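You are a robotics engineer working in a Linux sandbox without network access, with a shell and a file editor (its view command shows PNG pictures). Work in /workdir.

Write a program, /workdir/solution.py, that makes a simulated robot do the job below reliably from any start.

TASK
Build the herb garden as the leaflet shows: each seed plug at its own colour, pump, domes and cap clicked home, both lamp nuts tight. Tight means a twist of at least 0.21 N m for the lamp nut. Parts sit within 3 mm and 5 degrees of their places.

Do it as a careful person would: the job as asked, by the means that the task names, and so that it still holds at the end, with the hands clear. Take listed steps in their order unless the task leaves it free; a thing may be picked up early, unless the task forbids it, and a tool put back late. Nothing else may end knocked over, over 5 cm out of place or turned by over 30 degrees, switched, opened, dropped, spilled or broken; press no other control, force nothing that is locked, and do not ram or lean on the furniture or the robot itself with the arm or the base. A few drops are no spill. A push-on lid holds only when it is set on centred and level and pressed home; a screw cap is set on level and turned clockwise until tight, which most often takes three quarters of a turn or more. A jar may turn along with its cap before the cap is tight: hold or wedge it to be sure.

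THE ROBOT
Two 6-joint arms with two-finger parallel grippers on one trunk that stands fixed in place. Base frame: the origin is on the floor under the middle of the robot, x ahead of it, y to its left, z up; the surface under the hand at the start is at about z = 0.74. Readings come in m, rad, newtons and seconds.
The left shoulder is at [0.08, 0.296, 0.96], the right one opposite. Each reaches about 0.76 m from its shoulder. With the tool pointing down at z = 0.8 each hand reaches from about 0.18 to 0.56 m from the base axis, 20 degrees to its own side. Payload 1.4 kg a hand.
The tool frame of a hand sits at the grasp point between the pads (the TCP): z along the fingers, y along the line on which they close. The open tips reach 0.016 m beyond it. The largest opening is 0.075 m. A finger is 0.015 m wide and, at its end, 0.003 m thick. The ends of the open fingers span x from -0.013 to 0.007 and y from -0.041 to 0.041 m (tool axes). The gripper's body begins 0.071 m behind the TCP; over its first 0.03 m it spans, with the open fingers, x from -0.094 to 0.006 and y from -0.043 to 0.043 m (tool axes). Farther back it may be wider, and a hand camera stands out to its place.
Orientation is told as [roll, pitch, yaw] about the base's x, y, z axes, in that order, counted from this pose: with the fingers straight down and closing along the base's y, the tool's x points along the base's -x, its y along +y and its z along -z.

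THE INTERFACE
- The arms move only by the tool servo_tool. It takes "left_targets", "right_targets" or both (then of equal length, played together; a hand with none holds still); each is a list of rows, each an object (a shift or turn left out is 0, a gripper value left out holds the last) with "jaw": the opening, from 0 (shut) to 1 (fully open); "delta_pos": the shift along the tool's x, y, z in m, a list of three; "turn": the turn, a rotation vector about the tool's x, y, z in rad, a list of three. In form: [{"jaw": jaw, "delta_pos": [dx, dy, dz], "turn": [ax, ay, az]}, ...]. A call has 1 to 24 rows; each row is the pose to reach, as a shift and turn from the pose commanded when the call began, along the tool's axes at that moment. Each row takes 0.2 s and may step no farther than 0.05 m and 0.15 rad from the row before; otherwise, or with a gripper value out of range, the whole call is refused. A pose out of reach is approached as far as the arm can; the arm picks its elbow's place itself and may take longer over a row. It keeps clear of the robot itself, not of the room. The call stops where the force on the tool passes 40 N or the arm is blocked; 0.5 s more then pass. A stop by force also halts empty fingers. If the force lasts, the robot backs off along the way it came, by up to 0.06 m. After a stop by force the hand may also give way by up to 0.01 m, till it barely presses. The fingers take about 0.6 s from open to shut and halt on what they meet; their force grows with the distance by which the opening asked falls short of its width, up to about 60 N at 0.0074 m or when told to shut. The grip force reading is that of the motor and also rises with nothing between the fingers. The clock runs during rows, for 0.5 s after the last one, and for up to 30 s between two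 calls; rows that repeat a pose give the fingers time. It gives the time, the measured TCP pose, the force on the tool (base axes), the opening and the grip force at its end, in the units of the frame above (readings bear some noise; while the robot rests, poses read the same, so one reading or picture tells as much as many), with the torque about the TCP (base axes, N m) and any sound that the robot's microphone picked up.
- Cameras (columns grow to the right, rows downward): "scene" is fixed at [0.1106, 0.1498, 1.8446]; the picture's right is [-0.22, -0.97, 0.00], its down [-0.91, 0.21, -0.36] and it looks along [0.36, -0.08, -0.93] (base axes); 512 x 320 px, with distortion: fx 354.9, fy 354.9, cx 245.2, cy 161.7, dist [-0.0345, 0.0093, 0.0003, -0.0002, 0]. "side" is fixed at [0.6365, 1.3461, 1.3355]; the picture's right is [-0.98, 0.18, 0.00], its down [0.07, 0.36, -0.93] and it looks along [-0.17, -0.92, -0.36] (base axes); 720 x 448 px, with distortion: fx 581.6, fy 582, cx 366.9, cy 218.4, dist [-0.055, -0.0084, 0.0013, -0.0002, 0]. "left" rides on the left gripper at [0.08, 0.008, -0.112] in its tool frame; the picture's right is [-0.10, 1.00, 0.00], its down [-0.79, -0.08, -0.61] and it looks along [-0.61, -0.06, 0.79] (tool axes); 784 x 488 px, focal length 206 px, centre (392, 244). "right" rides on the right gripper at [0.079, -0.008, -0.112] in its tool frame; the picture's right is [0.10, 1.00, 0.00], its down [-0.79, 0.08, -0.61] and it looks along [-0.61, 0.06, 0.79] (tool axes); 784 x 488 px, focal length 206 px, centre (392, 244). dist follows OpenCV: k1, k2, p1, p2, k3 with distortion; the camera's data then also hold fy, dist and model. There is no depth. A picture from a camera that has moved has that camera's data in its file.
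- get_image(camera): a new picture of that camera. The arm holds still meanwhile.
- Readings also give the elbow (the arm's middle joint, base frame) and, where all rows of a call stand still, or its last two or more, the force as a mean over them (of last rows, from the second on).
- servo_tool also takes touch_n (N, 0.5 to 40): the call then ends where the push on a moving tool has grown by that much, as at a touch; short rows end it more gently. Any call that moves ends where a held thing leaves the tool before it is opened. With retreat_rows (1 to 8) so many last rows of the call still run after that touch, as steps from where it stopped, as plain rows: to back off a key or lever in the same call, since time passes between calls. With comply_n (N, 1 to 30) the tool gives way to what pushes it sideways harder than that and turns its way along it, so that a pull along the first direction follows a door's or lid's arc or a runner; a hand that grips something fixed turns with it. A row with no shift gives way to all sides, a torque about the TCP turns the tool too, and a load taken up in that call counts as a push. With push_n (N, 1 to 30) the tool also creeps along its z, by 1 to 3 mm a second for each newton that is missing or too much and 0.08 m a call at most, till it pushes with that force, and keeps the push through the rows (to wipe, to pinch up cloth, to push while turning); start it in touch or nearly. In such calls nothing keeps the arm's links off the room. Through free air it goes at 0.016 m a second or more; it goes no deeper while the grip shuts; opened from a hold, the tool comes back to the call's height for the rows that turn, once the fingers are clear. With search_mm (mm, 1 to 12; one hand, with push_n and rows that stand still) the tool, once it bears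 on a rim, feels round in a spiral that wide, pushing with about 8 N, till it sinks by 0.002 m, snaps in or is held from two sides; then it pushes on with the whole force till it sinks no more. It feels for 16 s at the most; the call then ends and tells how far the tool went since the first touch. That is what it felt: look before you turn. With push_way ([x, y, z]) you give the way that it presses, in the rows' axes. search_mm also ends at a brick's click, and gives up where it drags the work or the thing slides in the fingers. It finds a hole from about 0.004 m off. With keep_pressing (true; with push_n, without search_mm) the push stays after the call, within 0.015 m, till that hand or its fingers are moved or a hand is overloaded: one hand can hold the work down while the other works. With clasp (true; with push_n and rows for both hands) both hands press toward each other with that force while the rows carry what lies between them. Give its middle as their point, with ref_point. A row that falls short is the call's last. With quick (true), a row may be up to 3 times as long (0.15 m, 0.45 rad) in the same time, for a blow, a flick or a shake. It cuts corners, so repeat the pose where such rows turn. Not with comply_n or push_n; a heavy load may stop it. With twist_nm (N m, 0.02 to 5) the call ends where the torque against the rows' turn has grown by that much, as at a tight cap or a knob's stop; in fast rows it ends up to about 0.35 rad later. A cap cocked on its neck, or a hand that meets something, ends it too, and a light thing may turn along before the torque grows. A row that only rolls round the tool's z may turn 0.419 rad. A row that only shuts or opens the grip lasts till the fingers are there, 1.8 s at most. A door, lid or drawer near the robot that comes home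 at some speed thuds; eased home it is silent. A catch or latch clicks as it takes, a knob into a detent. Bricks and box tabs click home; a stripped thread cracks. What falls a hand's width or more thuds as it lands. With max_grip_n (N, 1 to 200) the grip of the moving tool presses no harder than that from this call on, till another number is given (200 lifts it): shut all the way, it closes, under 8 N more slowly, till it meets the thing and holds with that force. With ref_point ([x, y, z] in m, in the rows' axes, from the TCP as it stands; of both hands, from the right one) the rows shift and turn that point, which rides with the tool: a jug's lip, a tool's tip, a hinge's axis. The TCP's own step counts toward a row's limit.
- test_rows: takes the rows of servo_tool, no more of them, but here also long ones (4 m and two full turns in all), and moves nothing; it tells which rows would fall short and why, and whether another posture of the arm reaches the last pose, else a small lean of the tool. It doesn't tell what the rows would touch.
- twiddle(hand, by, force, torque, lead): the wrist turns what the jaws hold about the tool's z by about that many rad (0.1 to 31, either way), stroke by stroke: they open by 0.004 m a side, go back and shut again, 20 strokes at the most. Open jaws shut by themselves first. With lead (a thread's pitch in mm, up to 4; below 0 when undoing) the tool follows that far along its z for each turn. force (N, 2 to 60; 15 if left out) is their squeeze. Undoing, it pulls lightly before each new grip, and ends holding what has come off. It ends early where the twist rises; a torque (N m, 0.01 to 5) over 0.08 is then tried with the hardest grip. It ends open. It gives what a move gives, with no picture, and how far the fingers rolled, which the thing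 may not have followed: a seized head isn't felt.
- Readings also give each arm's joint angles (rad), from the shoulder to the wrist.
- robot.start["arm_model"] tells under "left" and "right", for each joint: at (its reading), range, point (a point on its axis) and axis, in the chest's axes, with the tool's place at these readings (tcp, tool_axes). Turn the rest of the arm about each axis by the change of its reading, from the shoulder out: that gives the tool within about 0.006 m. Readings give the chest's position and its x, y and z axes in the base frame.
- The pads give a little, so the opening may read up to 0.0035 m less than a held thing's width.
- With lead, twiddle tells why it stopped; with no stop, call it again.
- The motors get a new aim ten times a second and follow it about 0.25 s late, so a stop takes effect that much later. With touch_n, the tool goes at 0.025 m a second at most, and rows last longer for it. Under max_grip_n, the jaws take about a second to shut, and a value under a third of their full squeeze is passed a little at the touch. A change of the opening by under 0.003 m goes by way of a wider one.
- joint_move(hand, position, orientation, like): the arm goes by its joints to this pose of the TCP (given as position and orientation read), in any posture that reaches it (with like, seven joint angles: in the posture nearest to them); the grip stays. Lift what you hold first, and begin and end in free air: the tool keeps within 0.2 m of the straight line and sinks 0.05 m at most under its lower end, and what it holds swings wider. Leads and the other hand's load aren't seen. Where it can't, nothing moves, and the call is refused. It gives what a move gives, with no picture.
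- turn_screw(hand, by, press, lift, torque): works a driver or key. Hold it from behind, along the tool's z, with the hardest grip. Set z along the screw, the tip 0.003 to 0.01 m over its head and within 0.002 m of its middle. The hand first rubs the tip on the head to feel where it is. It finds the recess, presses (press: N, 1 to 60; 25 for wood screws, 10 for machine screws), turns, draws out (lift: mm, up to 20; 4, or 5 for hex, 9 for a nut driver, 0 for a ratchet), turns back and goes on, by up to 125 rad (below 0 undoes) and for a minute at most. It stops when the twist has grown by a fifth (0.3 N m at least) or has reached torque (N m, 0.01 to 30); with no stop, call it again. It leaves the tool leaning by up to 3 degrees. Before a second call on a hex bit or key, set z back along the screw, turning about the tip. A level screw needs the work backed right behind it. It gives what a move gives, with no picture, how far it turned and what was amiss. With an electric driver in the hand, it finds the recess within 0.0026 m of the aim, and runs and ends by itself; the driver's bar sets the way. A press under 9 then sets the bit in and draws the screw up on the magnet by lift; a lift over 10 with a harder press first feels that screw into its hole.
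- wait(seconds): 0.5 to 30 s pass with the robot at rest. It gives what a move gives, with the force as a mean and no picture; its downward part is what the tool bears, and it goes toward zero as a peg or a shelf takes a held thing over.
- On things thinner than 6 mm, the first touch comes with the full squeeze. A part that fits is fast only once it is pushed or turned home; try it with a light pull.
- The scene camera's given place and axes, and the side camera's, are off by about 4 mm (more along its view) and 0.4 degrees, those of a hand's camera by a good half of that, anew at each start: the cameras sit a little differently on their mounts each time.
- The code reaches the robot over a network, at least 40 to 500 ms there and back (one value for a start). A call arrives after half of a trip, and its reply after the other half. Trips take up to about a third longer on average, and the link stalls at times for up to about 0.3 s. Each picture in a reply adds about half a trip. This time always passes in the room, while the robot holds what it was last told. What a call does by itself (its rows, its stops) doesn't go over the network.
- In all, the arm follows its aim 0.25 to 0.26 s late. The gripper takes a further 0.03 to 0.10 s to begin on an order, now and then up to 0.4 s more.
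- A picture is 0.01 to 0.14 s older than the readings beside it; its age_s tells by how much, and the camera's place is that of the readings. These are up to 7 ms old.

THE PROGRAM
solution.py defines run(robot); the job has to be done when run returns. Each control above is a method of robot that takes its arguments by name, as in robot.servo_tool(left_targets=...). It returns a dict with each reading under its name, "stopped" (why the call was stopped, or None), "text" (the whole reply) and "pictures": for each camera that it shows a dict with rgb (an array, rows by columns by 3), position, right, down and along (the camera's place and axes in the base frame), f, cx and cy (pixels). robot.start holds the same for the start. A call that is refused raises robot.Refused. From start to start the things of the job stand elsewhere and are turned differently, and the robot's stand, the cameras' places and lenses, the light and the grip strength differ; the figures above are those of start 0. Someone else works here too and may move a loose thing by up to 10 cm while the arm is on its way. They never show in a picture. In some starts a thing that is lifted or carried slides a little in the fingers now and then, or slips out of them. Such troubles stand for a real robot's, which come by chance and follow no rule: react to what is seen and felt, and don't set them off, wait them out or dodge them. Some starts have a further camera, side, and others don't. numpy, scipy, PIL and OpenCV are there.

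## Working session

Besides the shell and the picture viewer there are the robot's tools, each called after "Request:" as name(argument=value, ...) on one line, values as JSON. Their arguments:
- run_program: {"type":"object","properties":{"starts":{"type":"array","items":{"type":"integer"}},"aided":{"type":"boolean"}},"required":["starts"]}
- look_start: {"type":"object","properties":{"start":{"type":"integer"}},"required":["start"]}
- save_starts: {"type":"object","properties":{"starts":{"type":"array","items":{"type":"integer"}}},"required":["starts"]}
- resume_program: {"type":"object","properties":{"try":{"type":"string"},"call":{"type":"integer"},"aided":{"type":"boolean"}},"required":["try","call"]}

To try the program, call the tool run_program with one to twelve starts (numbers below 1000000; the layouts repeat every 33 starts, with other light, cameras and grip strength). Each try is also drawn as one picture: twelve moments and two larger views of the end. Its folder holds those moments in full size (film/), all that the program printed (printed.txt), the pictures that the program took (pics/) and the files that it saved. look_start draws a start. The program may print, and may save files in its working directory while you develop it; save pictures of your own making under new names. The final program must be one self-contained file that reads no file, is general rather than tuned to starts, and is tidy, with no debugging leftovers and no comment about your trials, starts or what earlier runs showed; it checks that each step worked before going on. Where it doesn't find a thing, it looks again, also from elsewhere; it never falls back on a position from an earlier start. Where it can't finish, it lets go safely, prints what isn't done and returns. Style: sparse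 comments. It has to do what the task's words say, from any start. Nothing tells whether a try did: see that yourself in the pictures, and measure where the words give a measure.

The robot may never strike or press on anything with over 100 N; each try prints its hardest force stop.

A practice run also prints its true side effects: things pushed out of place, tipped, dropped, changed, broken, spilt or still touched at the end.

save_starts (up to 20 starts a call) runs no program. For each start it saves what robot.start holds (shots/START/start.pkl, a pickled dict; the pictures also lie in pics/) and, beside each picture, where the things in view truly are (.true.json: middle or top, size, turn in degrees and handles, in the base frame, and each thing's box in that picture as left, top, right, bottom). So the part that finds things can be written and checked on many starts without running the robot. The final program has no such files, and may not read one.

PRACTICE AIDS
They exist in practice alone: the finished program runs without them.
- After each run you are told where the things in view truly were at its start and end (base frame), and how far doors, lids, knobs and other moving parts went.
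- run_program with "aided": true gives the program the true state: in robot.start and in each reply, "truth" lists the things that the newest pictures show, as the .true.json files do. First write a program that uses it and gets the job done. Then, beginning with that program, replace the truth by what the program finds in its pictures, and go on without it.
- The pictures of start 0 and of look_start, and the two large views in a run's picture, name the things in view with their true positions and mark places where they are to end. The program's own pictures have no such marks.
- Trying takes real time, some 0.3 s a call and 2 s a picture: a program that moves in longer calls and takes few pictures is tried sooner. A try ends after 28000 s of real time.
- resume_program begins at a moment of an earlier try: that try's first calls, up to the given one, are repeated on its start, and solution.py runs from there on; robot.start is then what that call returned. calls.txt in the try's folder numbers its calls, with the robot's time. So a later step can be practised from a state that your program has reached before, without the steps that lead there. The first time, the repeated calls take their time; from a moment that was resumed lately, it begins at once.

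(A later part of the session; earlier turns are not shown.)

View /workdir/v/a.png

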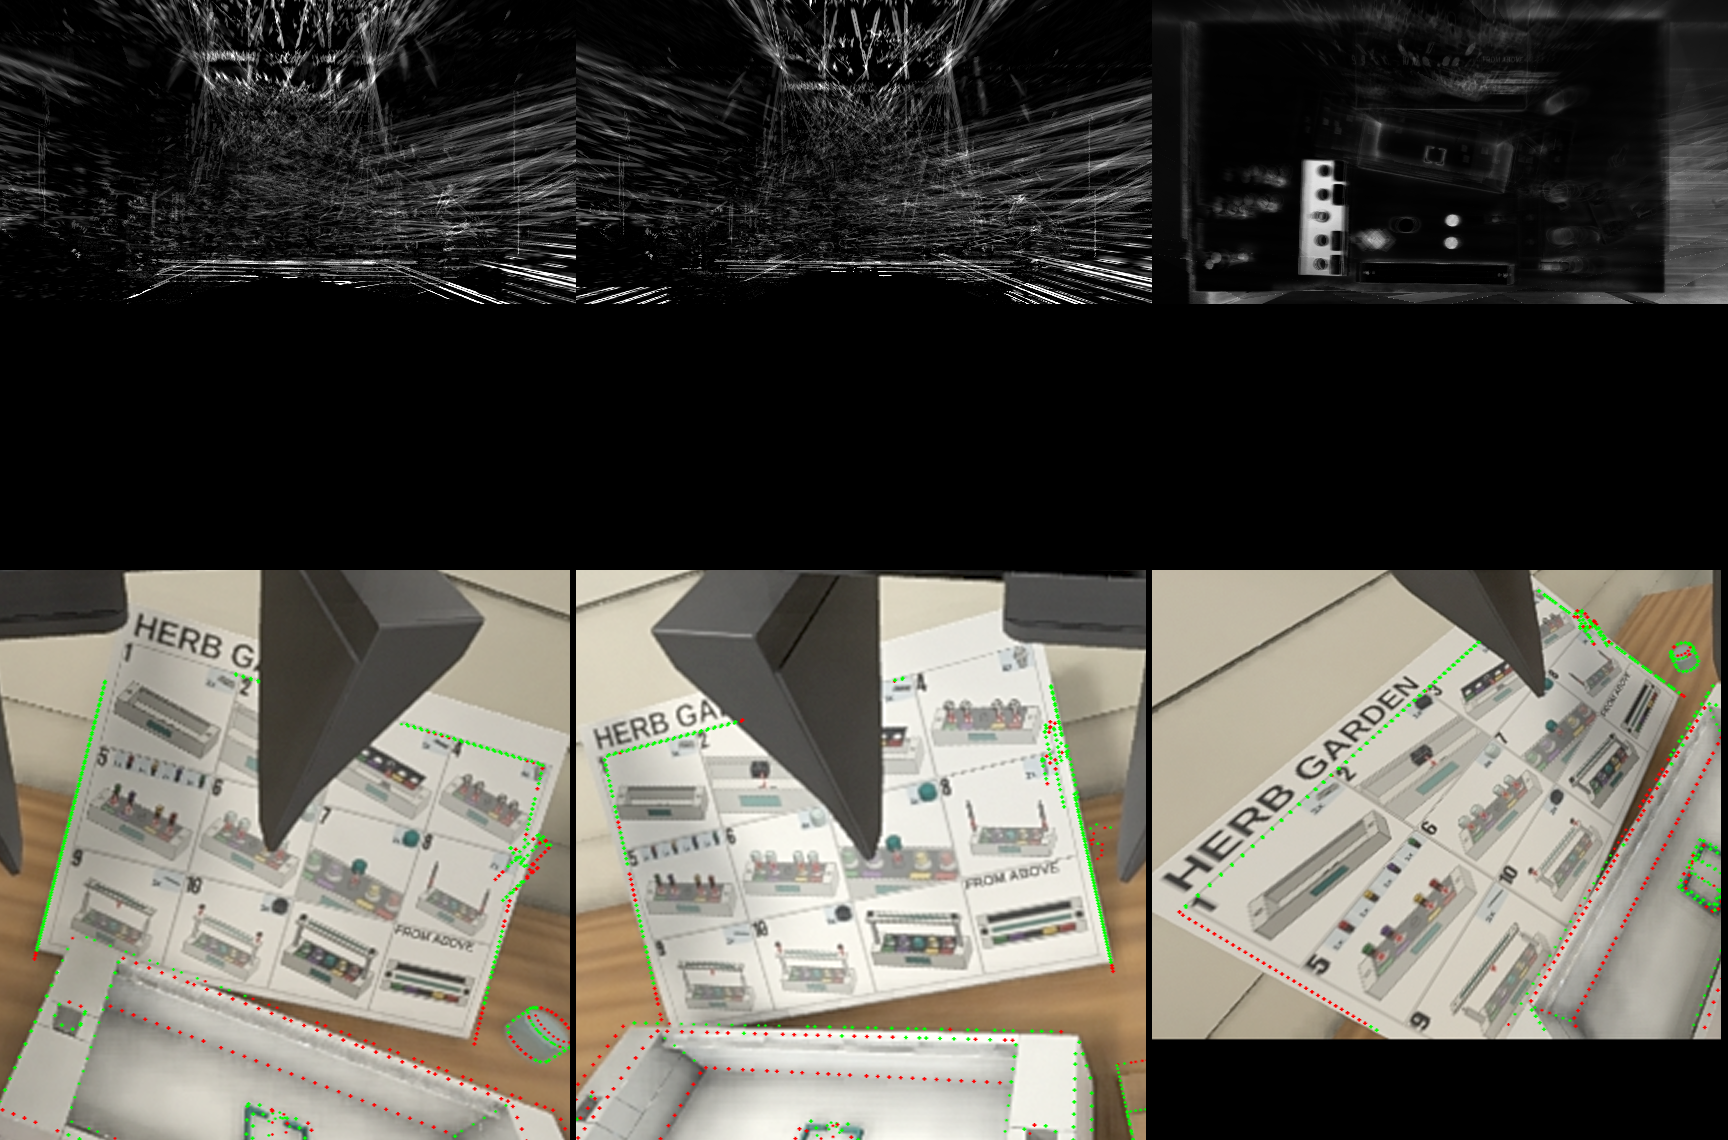

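```bash
cd /workdir && ls src exp && wc -l src/* && cat src/01_base.py src/02_belief.py
```

```text
exp:
base0.py
base1.py
cols.py
common.py
det.py
dims0.py
dims1.py
dims2.py
e1.py
e2.py
fitfinger.py
fitk.py
fitk2.py
manh.py
ortho.py
sfm.py

src:
01_base.py
02_belief.py
03_solids.py
04_parts.py
05_view.py
06_calib.py
07_world.py
08_arm.py
  157 src/01_base.py
  158 src/02_belief.py
  116 src/03_solids.py
   66 src/04_parts.py
  195 src/05_view.py
   87 src/06_calib.py
  219 src/07_world.py
   95 src/08_arm.py
 1093 total
"""Builds the herb garden with two soft arms, guided by their hand cameras."""
import copy
import functools
import itertools
import os
import weakref
from collections import namedtuple

os.environ.setdefault('OPENBLAS_NUM_THREADS', '1')

import cv2
import numpy as np
from numpy.linalg import inv, norm
from scipy.spatial import ConvexHull

cv2.setNumThreads(1)


# ---------------------------------------------------------------- geometry

MM = 0.001
DEG = np.pi / 180
TABLE = 0.74
EX, EY, EZ = np.eye(3)
DOWN = np.diag([-1.0, 1.0, -1.0])


def unit(v):
    return v / (norm(v, axis=-1, keepdims=True) + 1e-12)


def cross(a, b):
    return a[..., (1, 2, 0)] * b[..., (2, 0, 1)] - a[..., (2, 0, 1)] * b[..., (1, 2, 0)]


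def wrap(angle, period=2 * np.pi):
    return (angle + period / 2) % period - period / 2


def rot(vector):
    return cv2.Rodrigues(np.array(vector, float))[0]


def rotvec(R):
    v = np.array([R[2, 1] - R[1, 2], R[0, 2] - R[2, 0], R[1, 0] - R[0, 1]]) / 2
    c = (R[0, 0] + R[1, 1] + R[2, 2] - 1) / 2
    return unit(v) * np.arctan2(norm(v), c) if c > -0.9 else cv2.Rodrigues(R)[0].ravel()


def rx(angle):
    return rot((angle, 0, 0))


def ry(angle):
    return rot((0, angle, 0))


def rz(angle):
    return rot((0, 0, angle))


def pose(position=(0, 0, 0), R=None):
    T = np.eye(4)
    T[:3, 3] = position
    if R is not None:
        T[:3, :3] = R
    return T


def small(twist):
    return pose(twist[:3], rot(twist[3:]))


def difference(A, B):
    """The shift and turn from pose A to pose B, in A's axes."""
    D = inv(A) @ B
    return np.r_[D[:3, 3], rotvec(D[:3, :3])]


def carry(T, points):
    return points @ T[:3, :3].T + T[:3, 3]


def raised(T, height):
    return pose(EZ * height) @ T


def yaw_of(T):
    return np.arctan2(T[1, 0] - T[0, 1], T[0, 0] + T[1, 1])


def tilt_of(T):
    return np.arccos(np.clip(T[2, 2], -1, 1))


def adjoint(T):
    A = np.zeros((6, 6))
    A[:3, :3] = A[3:, 3:] = T[:3, :3]
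    A[:3, 3:] = cross(T[:3, 3], T[:3, :3].T).T
    return A


# ---------------------------------------------------------------- kinematics

SIDES = {'left': 1, 'right': -1}
UPPER_ARM, FOREARM, WRIST = 0.264, np.array([0.245, 0, 0.06]), 0.074
TCP = np.array([0.044, 0, 0.1663])
JOINT_LOW = np.array([-2.4, -1.45, 0.34, -1.51, -1.51, -2.03])
JOINT_HIGH = np.array([2.4, 2.0, 2.95, 1.51, 1.51, 2.03])


def shoulder(side):
    return pose((0.06, 0.3 * SIDES[side], 0.96))


def linkage(q):
    """Tool pose, joint points and joint axes, all from the shoulder."""
    A = rz(q[0])
    P = A @ ry(q[1] + q[2] + q[3] - np.pi)
    R = P @ rx(q[4]) @ rz(q[5]) @ DOWN
    points = np.cumsum([np.zeros(3), 0.02 * A[:, 0], A @ ry(q[1])[:, 2] * UPPER_ARM,
                        A @ ry(q[1] + q[2] - np.pi / 2) @ FOREARM, -WRIST * P[:, 2], np.zeros(3)], axis=0)
    axes = np.array([EZ, A[:, 1], A[:, 1], A[:, 1], P[:, 0], -R[:, 2]])
    return pose(points[5] + R @ TCP, R), points, axes


def forward(q):
    return linkage(q)[0]


def levers(q, point=(0, 0, 0)):
    """How each joint shifts and turns a point that rides with the tool."""
    T, points, axes = linkage(q)
    return np.c_[cross(axes, carry(T, np.array(point)) - points), axes].T


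def inverse(T):
    """Joint angles for a tool pose from the shoulder, or None if it is too far."""
    w = T[:3, 3] - T[:3, :3] @ TCP
    azimuth = np.arctan2(w[1], w[0])
    M = rz(-azimuth) @ T[:3, :3] @ DOWN
    pitch = np.arctan2(M[0, 2], M[2, 2])
    x = np.hypot(w[0], w[1]) - 0.02 + WRIST * np.sin(pitch)
    z = w[2] + WRIST * np.cos(pitch)
    fore = np.hypot(FOREARM[0], FOREARM[2])
    c = (x * x + z * z - UPPER_ARM ** 2 - fore ** 2) / (2 * UPPER_ARM * fore)
    if abs(c) > 1:
        return None
    bend = np.arccos(c)
    lift = np.arctan2(x, z) - np.arctan2(fore * np.sin(bend), UPPER_ARM + fore * c)
    elbow = bend + np.arctan2(FOREARM[2], FOREARM[0])
    return np.array([azimuth, lift, elbow, pitch + np.pi - lift - elbow,
                     -np.arcsin(M[1, 2]), np.arctan2(M[1, 0], M[1, 1])])


def joint_margin(q):
    return -1.0 if q is None else min((q - JOINT_LOW).min(), (JOINT_HIGH - q).min())
# ---------------------------------------------------------------- estimation

class Belief:
    """One Gaussian over the arms' errors, the camera mounts and the poses of all things."""

    SLOTS = 80

    def __init__(self):
        self.size = 6 * self.SLOTS
        self.P = np.zeros((self.size, self.size))
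        self.blocks = weakref.WeakValueDictionary()

    def enrol(self, block):
        slot = next(k for k in range(self.SLOTS) if k not in self.blocks)
        self.blocks[slot] = block
        return slice(6 * slot, 6 * slot + 6)

    def shift(self, step):
        for block in self.blocks.values():
            block.nudge(step[block.at])

    def spread(self, J):
        used = J.any(axis=0)
        return J[:, used] @ self.P[np.ix_(used, used)] @ J[:, used].T

    def gain(self, J, information):
        PJ = self.P @ J.T
        return PJ @ inv(np.eye(len(J)) + information @ J @ PJ), PJ

    def update(self, J, information, pull):
        """Takes in a measurement of J @ state, given in information form."""
        K, PJ = self.gain(J, information)
        change = K @ information @ PJ.T
        self.P -= (change + change.T) / 2
        self.shift(K @ pull)

    def derive(self, block, F, sigma):
        """Makes a block's error F @ state plus fresh noise."""
        rows = F @ self.P
        own = rows @ F.T + np.diag(np.square(sigma) * np.ones(6))
        self.P[block.at] = rows
        self.P[:, block.at] = rows.T
        self.P[block.at, block.at] = own


class Block:
    """Six uncertain numbers."""

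    def __init__(self, belief, sigma, value=(0,) * 6):
        self.belief = belief
        self.at = belief.enrol(self)
        self.value = np.array(value, float)
        self.forget(sigma)

    def forget(self, sigma):
        P = self.belief.P
        P[self.at] = P[:, self.at] = 0
        P[self.at, self.at] = np.diag(np.square(sigma) * np.ones(6))

    def nudge(self, step):
        self.value += step


class Frame(Block):
    """An uncertain pose on a parent frame, or in the room."""

    def __init__(self, belief, T, sigma, parent=None):
        super().__init__(belief, sigma)
        self.local, self.parent = T, parent

    def nudge(self, step):
        self.local = self.local @ small(step)

    @property
    def T(self):
        return self.parent.T @ self.local if self.parent else self.local

    def jacobian(self, parent=None):
        """How the state moves this frame, as a twist in the room's axes."""
        parent = parent or self.parent
        J = parent.jacobian() if parent else np.zeros((6, self.belief.size))
        J[:, self.at] += adjoint(parent.T @ self.local if parent else self.local)
        return J

    def attach(self, parent):
        T = self.T
        F = adjoint(inv(T)) @ (self.jacobian() - (parent.jacobian() if parent else 0))
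        self.belief.derive(self, F, 0)
        self.parent, self.local = parent, inv(parent.T) @ T if parent else T

    def loosen(self, sigma, axes=None):
        """Adds doubt, in the frame's own axes or those of another pose."""
        A = np.eye(6) if axes is None else adjoint(inv(self.T) @ axes)
        self.belief.P[self.at, self.at] += A * np.square(sigma) @ A.T


def doubt(shift, turn):
    """Standard deviations of a pose from millimetres and degrees."""
    return np.r_[np.ones(3) * shift * MM, np.ones(3) * turn * DEG]


class ArmModel:
    """How an arm's true pose differs from what its motors read."""

    MIDDLE = np.array([0, 0.4, 1.4, 1.0, 0, 0])
    BACKLASH = np.array([0.13, 0.07, 0.02, 0.1, 0.2, 0.19]) * DEG
    PLAY = np.array([0.06, 0.06, 0.06, 0.12, 0.12, 0.12]) * DEG
    MASSES = np.triu(np.tile([0, 1.47, 0.98, 0.47, 0.4, 0.55], (6, 1)))

    def __init__(self, belief, side):
        self.belief = belief
        self.base = Frame(belief, shoulder(side) @ pose((0.004, 0, -0.006), ry(-0.012)), doubt(7, 0.35))
        self.offset = Block(belief, np.array([0.5, 1.2, 1.2, 3.5, 2.5, 3.5]) * DEG)
        self.gain = Block(belief, [0.003, 0.006, 0.004, 0.006, 0.006, 0.003], [0, 0, 0, -0.004, -0.005, 0])
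        self.sag = Block(belief, [0, 0.001, 0.002, 0.004, 0.004, 0], [0, 0.0005, 0, 0.004, 0, 0])

    def weight(self, q):
        T, points, axes = linkage(q)
        centres = np.array([points[0], points[1:3].mean(0), points[2:4].mean(0), points[4] + 0.05 * axes[4],
                            points[4], points[4] + 0.08 * T[:3, 2]])
        moments = self.MASSES @ centres - self.MASSES.sum(1)[:, None] * points
        return (axes * cross(moments, -9.81 * EZ)).sum(1)

    def error(self, q):
        return self.offset.value + self.gain.value * (q - self.MIDDLE) + self.sag.value * self.weight(q)


class Posture(Block):
    """An arm at one set of readings, with the play that its joints have there."""

    def __init__(self, model, q, drive, before=None):
        super().__init__(model.belief, model.PLAY)
        self.model, self.q = model, q
        self.lag = model.BACKLASH * drive
        self.factors = ((model.offset, 1), (model.gain, q - model.MIDDLE), (model.sag, model.weight(q)))
        if before:
            kept = 0.97 * np.exp(-norm(q - before.q))
            F = np.zeros((6, self.belief.size))
            F[:, before.at] = kept * np.eye(6)
            self.belief.derive(self, F, model.PLAY * np.sqrt(1 - kept ** 2))
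            self.value = kept * before.value

    @property
    def angles(self):
        return self.q + self.value - self.lag + sum(block.value * factor for block, factor in self.factors)

    @property
    def T(self):
        return self.model.base.T @ forward(self.angles)

    def jacobian(self):
        _, points, axes = linkage(self.angles)
        columns = adjoint(self.model.base.T) @ np.c_[cross(points, axes), axes].T
        J = self.model.base.jacobian()
        J[:, self.at] = columns
        for block, factor in self.factors:
            J[:, block.at] = columns * factor
        return J
```

```bash
cd /workdir && cat src/03_solids.py src/04_parts.py
```

```text
# ---------------------------------------------------------------- shapes

def line(a, b):
    """Edge samples, each a point and the stretch of edge that it stands for."""
    n = int(np.clip(norm(b - a) / (1.5 * MM), 1, 60))
    return np.c_[a + np.outer((np.arange(n) + 0.5) / n, b - a), np.tile((b - a) / n, (n, 1))]


class Polytope:
    """The convex hull of some corners."""

    def __init__(self, corners, pairs=None):
        self.corners = np.array(corners, float) * MM
        self.planes = np.unique(ConvexHull(self.corners).equations.round(7), axis=0)
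        if pairs is None:
            on = np.abs(self.corners @ self.planes[:, :3].T + self.planes[:, 3]) < 1e-6
            pairs = np.argwhere(np.triu(on.astype(int) @ on.T, 1) >= 2)
        self.samples = np.vstack([np.zeros((0, 6))] + [line(self.corners[i], self.corners[j]) for i, j in pairs])

    def edges(self, eye):
        return self.samples

    def span(self, eye, rays):
        """Where rays enter and leave, and how far the faces there look up."""
        slope = self.planes[:, :3] @ rays.T + 1e-15
        t = -(self.planes[:, :3] @ eye + self.planes[:, 3])[:, None] / slope
        enter, leave = np.where(slope < 0, t, -9), np.where(slope > 0, t, 9)
        return enter.max(0), leave.min(0), self.planes[enter.argmax(0), 2], self.planes[leave.argmin(0), 2]

    def distance(self, points):
        return (self.planes[:, :3] @ points.T + self.planes[:, 3:]).max(0)


class Round:
    """An upright cylinder or cone."""

    def __init__(self, low, high, width, top_width=None, x=0):
        self.z = np.array([low, high]) * MM
        self.r = np.array([width, top_width or width]) * MM / 2
        self.centre = EX * x * MM
        self.flare = (self.r[1] - self.r[0]) / (self.z[1] - self.z[0])
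        n = int(np.clip(self.r.max() * 4000, 16, 80))
        turn = np.arange(n) * 2 * np.pi / n
        out = np.c_[np.cos(turn), np.sin(turn), 0 * turn]
        self.samples = np.vstack([np.c_[self.centre + r * out + z * EZ, cross(EZ, out) * r * turn[1]]
                                  for r, z in zip(self.r, self.z)])
        self.corners = self.samples[:, :3]

    def edges(self, eye):
        x, y, z = eye - self.centre
        c = (self.r[0] + self.flare * (z - self.z[0])) / (np.hypot(x, y) + 1e-9)
        limbs = []
        for turn in np.arctan2(y, x) + np.arccos(c) * np.array([-1, 1]) if abs(c) < 1 else ():
            limbs.append(line(*(self.centre + np.c_[self.r * np.cos(turn), self.r * np.sin(turn), self.z])))
        return np.vstack([self.samples] + limbs)

    def span(self, eye, rays):
        x, y, z = eye - self.centre
        dx, dy, dz = rays.T + 1e-15
        radius, growth = self.r[0] + self.flare * (z - self.z[0]), self.flare * dz
        a, b = dx * dx + dy * dy - growth ** 2, x * dx + y * dy - radius * growth
        root = np.sqrt(np.maximum(b * b - a * (x * x + y * y - radius ** 2), 0))
        enter = np.where((a < 0) & (growth < 0), -9, (-b - root) / a)
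        leave = np.where((a < 0) & (growth > 0), 9, (-b + root) / a)
        ends = (self.z[:, None] - z) / dz
        first, last, side = ends.min(0), ends.max(0), -self.flare / np.hypot(1, self.flare)
        return (np.maximum(enter, first), np.minimum(leave, last),
                np.where(first > enter, -np.sign(dz), side), np.where(last < leave, np.sign(dz), side))

    def distance(self, points):
        x, y, z = (points - self.centre).T
        side = (np.hypot(x, y) - self.r[0] - self.flare * (z - self.z[0])) / np.hypot(1, self.flare)
        return np.maximum(side, np.maximum(self.z[0] - z, z - self.z[1]))


def box(length, width, low, high, x=0, y=0):
    return Polytope(list(itertools.product((x - length / 2, x + length / 2),
                                           (y - width / 2, y + width / 2), (low, high))))


Solid = namedtuple('Solid', 'colour body pockets', defaults=[()])


class Shape:
    """Coloured convex solids with pockets cut into them."""

    def __init__(self, *solids):
        self.solids = solids
        self.pieces = list(dict.fromkeys(p for s in solids for p in (s.body, *s.pockets)))
        self.corners = np.vstack([s.body.corners for s in solids])
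        self.low, self.high = self.corners.min(0), self.corners.max(0)
        self.centre = (self.low + self.high) / 2
        self.radius = norm(self.corners - self.centre, axis=1).max()

    def edges(self, eye):
        return np.vstack([piece.edges(eye) for piece in self.pieces])

    def cast(self, eye, rays):
        """Depth and shaded colour of what each ray meets."""
        depth, colour = np.full(len(rays), 9.0), np.zeros((len(rays), 3))
        spans = {piece: piece.span(eye, rays) for piece in self.pieces}
        for solid in self.solids:
            t, end, up, _ = spans[solid.body]
            for pocket in solid.pockets:
                enter, leave, _, floor = spans[pocket]
                within = (enter < t + 1e-6) & (t < leave)
                t, up = np.where(within, leave, t), np.where(within, -floor, up)
            hit = (t > 0) & (t < end - 1e-6) & (t < depth)
            depth[hit] = t[hit]
            colour[hit] = np.outer(0.8 + 0.2 * up[hit], solid.colour)
        return depth, colour

    def distance(self, points):
        known = {piece: piece.distance(points) for piece in self.pieces}
        return np.min([np.max([known[s.body]] + [-known[p] for p in s.pockets], axis=0)
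                       for s in self.solids], axis=0)
# ---------------------------------------------------------------- the kit and the hands (mm)

WOOD, WHITE, DARK, TEAL = (130, 99, 66), (180, 179, 173), (55, 55, 54), (62, 142, 138)
GLASS, SOIL, MIRROR = (132, 146, 144), (58, 48, 42), (np.nan,) * 3
HERBS = {'basil': ((62, 124, 66), -118), 'thyme': ((102, 72, 138), -58),
         'dill': ((185, 152, 42), 58), 'chive': ((160, 54, 50), 118)}
POST_X = 166


@functools.lru_cache(maxsize=200)
def hand(width):
    """The gripper at an opening, in the tool's axes; of its edges only the outline is kept."""
    solids = [Solid(DARK, Polytope(list(itertools.product((-94, 7), (-43, 43), (-87, -56))), [])),
              Solid(DARK, Round(-215, -86, 57, x=-44))]
    levels = (16, -3.7, 0, 2.6), (-10, -26.6, 0.8, 7.0), (-50, -62, 2.7, 23.2), (-63, -92, 3, 28)
    for s, k in itertools.product((-1, 1), range(3)):
        corners = [(x, s * (y + width / MM / 2), z) for z, back, inner, outer in levels[k:k + 2]
                   for x in (back, 6.6) for y in (inner, outer)]
        solids.append(Solid(DARK, Polytope(corners, [(0, 4), (3, 7)] if k < 2 else [])))
    return Shape(*solids)


def kit():
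    bore, filler, ends = Round(28, 49, 26.8), Round(0, 22.8, 20.4), (-POST_X, POST_X)
    shapes = {
        'tank': Shape(Solid(WHITE, box(368, 119.8, 0, 69.4), [box(294, 107.6, 7, 69.4)]
                            + [box(17, 17, 40, 69.4, x) for x in ends]),
                      Solid(TEAL, box(46, 38, 7, 13), [box(41.6, 33.6, 7, 13), box(13, 38, 7, 13)]),
                      Solid(TEAL, box(100, 0.2, 20.8, 51, y=-60))),
        'deck': Shape(Solid(DARK, box(291.6, 106, 0, 4.5), [Round(0, 4.5, 31, x=x) for _, x in HERBS.values()]
                            + [filler]),
                      Solid(DARK, Round(4.5, 22.8, 26.6), [filler]),
                      *[Solid(colour, box(48.4, 21.6, 4.5, 4.8, x, -37.4)) for colour, x in HERBS.values()]),
        'basket': Shape(Solid(WHITE, Round(0, 35.8, 24.4, 30), [bore]), Solid(WHITE, Round(35.8, 37.8, 42.4), [bore]),
                        Solid(WHITE, Round(37.8, 49, 32), [bore])),
        'dome': Shape(Solid(GLASS, Round(0, 28.6, 39.8)), Solid(GLASS, Round(28.6, 33.6, 39.8, 33.8))),
        'cap': Shape(Solid(TEAL, Round(0, 18.2, 35.6))),
        'nut': Shape(Solid(DARK, Round(0, 13, 30.4))),
        'pump': Shape(Solid(DARK, box(39.7, 31.7, 0, 27.6)), Solid(DARK, Round(27.6, 35.5, 7.2))),
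        'bar': Shape(Solid(WHITE, box(368, 48, 0, 15.7), [Round(0, 15.7, 10, x=x) for x in ends]),
                     Solid(TEAL, box(279.4, 15.6, 15.7, 15.9))),
        'post': Shape(Solid(MIRROR, box(15.8, 15.8, 0, 149.7)), Solid(MIRROR, Round(149.7, 174.5, 7.4))),
        'rack': Shape(Solid(WOOD, box(251, 52, 6, 19.5), [Round(6, 19.5, 23.4, x=x) for x in (-90, -30, 30, 90)]),
                      Solid(WOOD, box(320, 52, 0, 6))),
        'holder': Shape(Solid(WOOD, box(150, 50, 0, 8)),
                        *[Solid(WOOD, box(30, 30, 8, 29, x), [box(18.4, 18.4, 8, 29, x)]) for x in (-42, 42)]),
        'leaflet': Shape(Solid(WHITE, Polytope([(x + d, y, z) for x, z in ((0, 0), (189, 233))
                                                for d in (0, 3) for y in (-210, 210)]))),
    }
    for herb, (colour, _) in HERBS.items():
        shapes[herb] = Shape(Solid(SOIL, Round(0, 41.3, 18.7, 24)), Solid(colour, Round(41.3, 59, 24)))
    return shapes


SHAPES = kit()
COUNTS = {'basket': 4, 'dome': 4, 'post': 2, 'nut': 2}
# The turn about its own z after which a part looks the same; round parts are not listed.
SYMMETRY = {'tank': 360, 'deck': 360, 'leaflet': 360, 'bar': 180, 'pump': 180, 'rack': 180, 'holder': 180, 'post': 90}
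# The turns from upright in which a part comes to rest once it has tipped over.
TIPPED = {**{herb: [ry(86.4 * DEG)] for herb in HERBS}}


def resting(kind, R):
    """A part's pose on the plane z = 0, turned by R, with its middle over the origin."""
    shape = SHAPES[kind]
    return pose((*-(R @ shape.centre)[:2], -(shape.corners @ R[2]).min()), R)
```

```bash
cd /workdir && cat src/05_view.py src/06_calib.py
```

```text
# ---------------------------------------------------------------- pictures

Posed = namedtuple('Posed', 'T shape')
Match = namedtuple('Match', 'T support amount information pull')
VIVID = np.float32(2 * np.eye(3) - 1 / 3)


def cast(scene, eye, rays):
    """Depth, colour and index of what each ray meets; the colour of the room is unknown."""
    depth = np.minimum((TABLE - eye[2]) / np.minimum(rays[:, 2], -1e-6), 8)
    on_table = (np.abs(eye[:2] + depth[:, None] * rays[:, :2] - (0.55, 0)) < (0.4, 0.7)).all(1)
    colour, owner = np.where(on_table[:, None], WOOD, np.nan), np.full(len(rays), -1)
    centres = np.array([carry(T, shape.centre) for T, shape in scene]) - eye
    gap = (centres ** 2).sum(1) - [shape.radius ** 2 for _, shape in scene]
    towards = centres @ rays.T > np.where(gap > 0, np.sqrt(np.abs(gap)), -9)[:, None]
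    for k in np.flatnonzero(towards.any(1)):
        (T, shape), near = scene[k], np.flatnonzero(towards[k])
        origin, local = (eye - T[:3, 3]) @ T[:3, :3], rays[near] @ T[:3, :3] + 1e-12
        low, high = (shape.low - origin) / local, (shape.high - origin) / local
        boxed = np.minimum(low, high).max(1) < np.minimum(np.maximum(low, high).min(1), depth[near])
        if boxed.any():
            t, c = shape.cast(origin, local[boxed])
            closer = t < depth[near[boxed]]
            hit = near[boxed][closer]
            depth[hit], colour[hit], owner[hit] = t[closer], c[closer], k
    return depth, colour, owner


class View:
    """A hand camera's picture, tied to the posture in which it was taken."""

    def __init__(self, arm, picture):
        self.arm, self.posture, self.width = arm, arm.posture, arm.width
        self.rgb = np.ascontiguousarray(picture['rgb'], np.uint8)
        self.focal = picture['f']
        self.middle = np.array([picture['cx'], picture['cy']]) - 0.5
        self.lens = np.array([[self.focal, 0, self.middle[0]], [0, self.focal, self.middle[1]], [0, 0, 1]])

    @property
    def T(self):
        return self.posture.T @ self.arm.camera.local

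    def jacobian(self):
        return self.arm.camera.jacobian(self.posture)

    def robot(self):
        return [Posed(self.posture.T, hand(self.width))]

    def hidden(self):
        mask, to_camera = np.zeros(self.rgb.shape[:2], np.uint8), inv(self.T)
        for T, shape in self.robot():
            for solid in shape.solids:
                corners = carry(to_camera @ T, solid.body.corners)
                if corners[:, 2].max() > 0.05:
                    corners[:, 2] = np.maximum(corners[:, 2], 0.01)
                    cv2.fillConvexPoly(mask, cv2.convexHull(self.pixels(corners).astype(np.int32)), 1)
        return cv2.dilate(mask, np.ones((11, 11), np.uint8)) > 0

    def pixels(self, points):
        """Projects points given in the camera's axes."""
        return points[..., :2] / np.maximum(points[..., 2:], 1e-4) * self.focal + self.middle

    def rays(self, pixels):
        flat = (pixels - self.middle) / self.focal
        return unit(np.concatenate([flat, np.ones_like(flat[..., :1])], axis=-1))

    def contains(self, pixels):
        return (np.abs(pixels - self.middle) < self.middle - 4).all(-1)

    def shows(self, T, shape):
        return self.contains(self.pixels(carry(inv(self.T) @ T, np.vstack([shape.centre, shape.corners])))).any()

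    def colours(self, pixels):
        return cv2.remap(self.rgb, pixels.astype(np.float32), None, cv2.INTER_LINEAR,
                         borderMode=cv2.BORDER_REPLICATE) * self.arm.balance


class Outline:
    """The edges that a view should show of one shape, with the step in colour across each."""

    def __init__(self, view, T, shape, others):
        self.view, camera = view, view.T
        self.to_camera = inv(camera)
        self.samples = shape.edges(carry(inv(T), camera[:3, 3]))
        points, pixels, normals, length = self.project(T)
        run = np.cumsum(length * view.contains(pixels))
        kept = np.diff(run // max(2.5, run[-1] / 700), prepend=0) > 0
        probes = pixels[kept] + normals[kept] * np.reshape([-1.6, -0.1, 0.1, 1.6], (4, 1, 1))
        depth, colour, owner = cast([Posed(T, shape)] + others, camera[:3, 3],
                                    view.rays(probes.reshape(-1, 2)) @ camera[:3, :3].T)
        depth, colour, owner = depth.reshape(4, -1), colour.reshape(4, -1, 3) @ VIVID, owner.reshape(4, -1)
        behind = depth / norm(points[kept], axis=1) - 1
        step = colour[2] - colour[1]
        crowded = np.maximum(norm(colour[0] - colour[1], axis=1), norm(colour[3] - colour[2], axis=1))
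        seen = ((behind[1:3].max(0) > -0.003) & ((owner == 0) | (behind > -0.02)).all(0) & (owner[1:3] == 0).any(0)
                & ~(crowded > 15 + 0.6 * norm(step, axis=1)))
        self.index = np.flatnonzero(kept)[seen]
        self.samples, self.step = self.samples[self.index], step[seen]
        self.contrast = norm(self.step, axis=1)
        self.weight = np.clip(np.nan_to_num(self.contrast, nan=60) / 80, 0.1, 1)

    def project(self, T):
        C = self.to_camera @ T
        points = carry(C, self.samples[:, :3])
        pixels = self.view.pixels(points)
        along = self.view.pixels(points + self.samples[:, 3:] @ C[:3, :3].T) - pixels
        return points, pixels, unit(along)[:, ::-1] * (1, -1), norm(along, axis=1)

    def sensitivity(self, T):
        """Pixels by which each sample moves across its edge for a small change of the pose."""
        points, _, normals, _ = self.project(T)
        slope = np.c_[normals, -(normals * points[:, :2]).sum(1) / points[:, 2]] * self.view.focal / points[:, 2:]
        slope = slope @ (self.to_camera @ T)[:3, :3]
        return np.c_[slope, cross(self.samples[:, :3], slope)]

    def peaks(self, T, reach):
        """Strength (0 to 1) and exact place of the picture's edges along each sample's normal."""
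        _, pixels, normals, _ = self.project(T)
        offsets = np.arange(-reach - 2, reach + 3)
        track = pixels[:, None] + offsets[:, None] * normals[:, None]
        strip = sum(self.view.colours(track + side * normals[:, None, ::-1] * (1, -1)) for side in (-1, 0, 1))
        slope = (strip[:, 2:] - strip[:, :-2]) @ VIVID / 6
        size, signed = norm(slope, axis=2), (slope @ unit(np.nan_to_num(self.step))[:, :, None])[..., 0]
        response = np.where((self.contrast > 50)[:, None], np.maximum(1.5 * signed - 0.5 * size, 0), size)
        before, here, after = response[:, :-2], response[:, 1:-1], response[:, 2:]
        floor = 3.2 + 0.04 * np.nan_to_num(self.contrast, nan=20)[:, None]
        strength = ((here > before) & (here >= after)) * here ** 3 / (here ** 3 + floor ** 3)
        return strength, offsets[2:-2] + np.clip((after - before) / (np.abs(4 * here - 2 * before - 2 * after) + 1e-6), -1, 1)


DRAWS = np.random.default_rng(1).normal(size=(1200, 6))


def search(J, strength, weight):
    """The whitened change of pose that lays most samples onto edges."""
    spread, reach = np.median(norm(J, axis=1)), strength.shape[1] // 2
    offsets, draws = np.arange(2 * reach + 1), DRAWS[:1200 if spread > 3 else 300]
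    cloud = 1.3 * draws
    for scale in (0.25, 0.1, 0.04):
        blur = max(0.8, scale * spread)
        table = np.minimum(strength @ np.exp(-((offsets - offsets[:, None]) / blur) ** 2 / 2), 1)
        cells = np.clip(cloud @ J.T + reach + 0.5, 0, 2 * reach).astype(int) + np.arange(len(J)) * len(offsets)
        score = table.take(cells) @ weight / weight.sum() - 0.006 * (cloud ** 2).sum(1)
        best = cloud[np.argsort(-score)[:10]]
        cloud = np.tile(best, (30, 1)) + scale * DRAWS[-300:]
    return best[0]


def fit(views, T, shape, covariance, others):
    """Lays a shape onto the edges in the views, starting from an uncertain pose."""
    values, axes = np.linalg.eigh(covariance)
    L, z, drawn = axes * np.sqrt(np.maximum(values, 0)), np.zeros(6), None
    for stage in range(3):
        now = T @ small(L @ z)
        if drawn is None or np.abs(J @ (z - drawn)).mean() > 1:
            outlines = [Outline(view, now, shape, [p for p in view.robot() if p.shape is not shape] + others)
                        for view in views]
            outlines, drawn = [o for o in outlines if len(o.samples)], z
            if sum(o.weight.sum() for o in outlines) < 4:
                return Match(T, 0, 0, None, None)
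        full = np.vstack([o.sensitivity(now) for o in outlines])
        J, weight = full @ L, np.concatenate([o.weight for o in outlines])
        reach = int(np.clip(3 * norm(J, axis=1).max() + 1, 3, 45)) if stage == 0 else 3
        strength, place = map(np.vstack, zip(*[o.peaks(now, reach) for o in outlines]))
        if stage == 0:
            z = search(J, strength, weight) if reach > 4 else z
            continue
        start = z
        for sigma in (1.3, 1.0, 0.8) if stage == 1 else (0.8, 0.7, 0.7):
            miss = place - (J @ (z - start))[:, None]
            share = strength * np.exp(-(miss / sigma) ** 2 / 2)
            share *= (weight / (0.2 + share.sum(1)) / 0.5 ** 2)[:, None]
            firmness, force = share.sum(1), (share * place).sum(1)
            z = start + np.linalg.solve(J.T * firmness @ J + np.eye(6), J.T @ force - start)
    support = (strength * np.exp(-(miss / 1.2) ** 2 / 2)).max(1) @ weight / weight.sum()
    # Bright faces seem to swell or shrink; that is solved for and dropped.
    full = np.c_[full, np.concatenate([np.tanh(np.nan_to_num(o.step).sum(1) / 100) for o in outlines])]
    H, b = full.T * firmness @ full, full.T @ force
    swell = H[:6, 6] / (H[6, 6] + 1 / 0.15 ** 2)
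    information, pull = H[:6, :6] - np.outer(swell, H[6, :6]), b[:6] - swell * b[6]
    return Match(T @ small(L @ z), support, weight.sum(), information, pull - information @ L @ (z - start))


def observe(view, T, jacobian, shape, others, needed=0.45):
    """Measures one shape in one view and, if it is there, corrects the belief."""
    belief = view.posture.belief
    J = adjoint(inv(T)) @ (jacobian - view.jacobian())
    jitter = 0.1 * MM + 0.15 * norm(T[:3, 3] - view.T[:3, 3]) / view.focal
    noise = np.diag(np.repeat([jitter, jitter / shape.radius], 3) ** 2)
    match = fit([view], T, shape, 2 * belief.spread(J) + noise, others)
    if match.support > needed:
        damping = inv(np.eye(6) + match.information @ noise)
        belief.update(J, damping @ match.information, damping @ match.pull)
    return match
# ---------------------------------------------------------------- calibration

def calibrate_mount(views):
    """Places a camera on its hand by the gripper's outline, which all its pictures share."""
    view = copy.copy(views[-1])
    view.rgb = np.mean([v.rgb for v in views], axis=0).astype(np.uint8)
    return min(observe(view, view.posture.T, view.posture.jacobian(), hand(view.width), []).support for _ in range(2))


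def balance_colours(views):
    """Scales a camera's colours so that the table's wood looks as it should."""
    table = np.array(list(itertools.product(np.linspace(0.33, 0.75, 20), np.linspace(-0.55, 0.55, 50), [TABLE])))
    seen = []
    for view in views:
        pixels = view.pixels(carry(inv(view.T), table))
        columns, rows = pixels[view.contains(pixels)].astype(int).T
        seen.extend(view.rgb[rows, columns])
    seen = np.float32(seen)
    views[0].arm.balance = np.float32(WOOD / np.median(seen[seen[:, 0] > 1.4 * seen[:, 2]], axis=0))


def features(view):
    """Rays and descriptors of spots, found on the picture as projected onto three fixed planes."""
    sift = cv2.SIFT_create(900, contrastThreshold=0.012, enable_precise_upscale=True)
    grey = cv2.cvtColor(view.rgb, cv2.COLOR_RGB2GRAY)
    plane = np.array([[270, 0, 400], [0, 270, 400], [0, 0, 1.0]])
    rows, columns = np.indices(grey.shape)
    found = []
    for pitch in (0, 50 * DEG, 90 * DEG):
        to_camera = view.T[:3, :3].T @ ry(-pitch) @ DOWN @ inv(plane)
        H = inv(view.lens @ to_camera)
        free = ~view.hidden & (H[2, 0] * columns + H[2, 1] * rows + H[2, 2] > 0)
        image = cv2.warpPerspective(grey, H, (800, 800))
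        mask = cv2.erode(cv2.warpPerspective(free.astype(np.uint8), H, (800, 800)), np.ones((9, 9), np.uint8))
        spots = list({spot.pt: spot for spot in sift.detect(image, mask) if spot.size < 12}.values())
        for spot in spots:
            spot.angle = 0
        spots, codes = sift.compute(image, spots)
        if len(spots) < 3:
            found.append(None)
            continue
        rays = unit(np.array([(*spot.pt, 1) for spot in spots]) @ to_camera.T)
        found.append((rays, np.sqrt(codes / codes.sum(1, keepdims=True))))
    return found


def matched_rays(first, second):
    pairs = [np.zeros((0, 6))]
    for a, b in zip(first, second):
        if a and b:
            gap = 2 - 2 * a[1] @ b[1].T
            best, two = gap.argmin(1), np.partition(gap, 1, axis=1)
            good = (two[:, 0] < np.minimum(0.55 * two[:, 1], 0.12)) & (gap.argmin(0)[best] == np.arange(len(best)))
            pairs.append(np.c_[a[0][good], b[0][best[good]]])
    return np.vstack(pairs)


def calibrate(belief, views):
    """Finds the arms' errors for which the rays to matched spots meet. Returns where they meet."""
    found = [features(view) for view in views]
    pairs = [(i, j, matched_rays(found[i], found[j])) for i, j in itertools.combinations(range(len(views)), 2)]
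    pairs = [pair for pair in pairs if len(pair[2]) >= 10]
    total = np.zeros(belief.size)
    for tolerance in np.r_[np.geomspace(0.06, 0.0015, 14), [0.0015] * 4]:
        poses = [view.T for view in views]
        information, pull, points = np.zeros((6 * len(views),) * 2), np.zeros(6 * len(views)), []
        for i, j, rays in pairs:
            A, B = poses[i], poses[j]
            a, b, base = rays[:, :3] @ A[:3, :3].T, rays[:, 3:] @ B[:3, :3].T, B[:3, 3] - A[:3, 3]
            across_a, across_b = cross(base, a), cross(base, b)
            scale = np.sqrt(((across_a ** 2).sum(1) + (across_b ** 2).sum(1)) / 2)[:, None]
            miss = (across_a * b).sum(1, keepdims=True) / scale
            by_base = (cross(a, b) - miss * (cross(a, across_a) + cross(b, across_b)) / (2 * scale)) / scale
            by_twist = np.c_[by_base, cross(b, across_a) / scale + cross(B[:3, 3], by_base)]
            J, at = np.c_[-by_twist, by_twist], np.r_[6 * i:6 * i + 6, 6 * j:6 * j + 6]
            weighted = J / (0.003 * (1 + (miss / (2 * tolerance)) ** 2)) ** 2
            information[np.ix_(at, at)] += weighted.T @ J
            pull[at] -= weighted.T @ miss[:, 0]
            normal = cross(a, b)
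            sure = (np.abs(miss[:, 0]) < 0.002) & (norm(normal, axis=1) > 0.2)
            points.extend((A[:3, 3] + a * ((across_b * normal).sum(1) / (normal ** 2).sum(1))[:, None])[sure])
        J = np.vstack([view.jacobian() for view in views])
        step = belief.gain(J, information)[0] @ (pull + information @ J @ total) - total
        belief.shift(step)
        total += step
    belief.update(J, information, 0 * pull)
    return np.reshape(points, (-1, 3))
```

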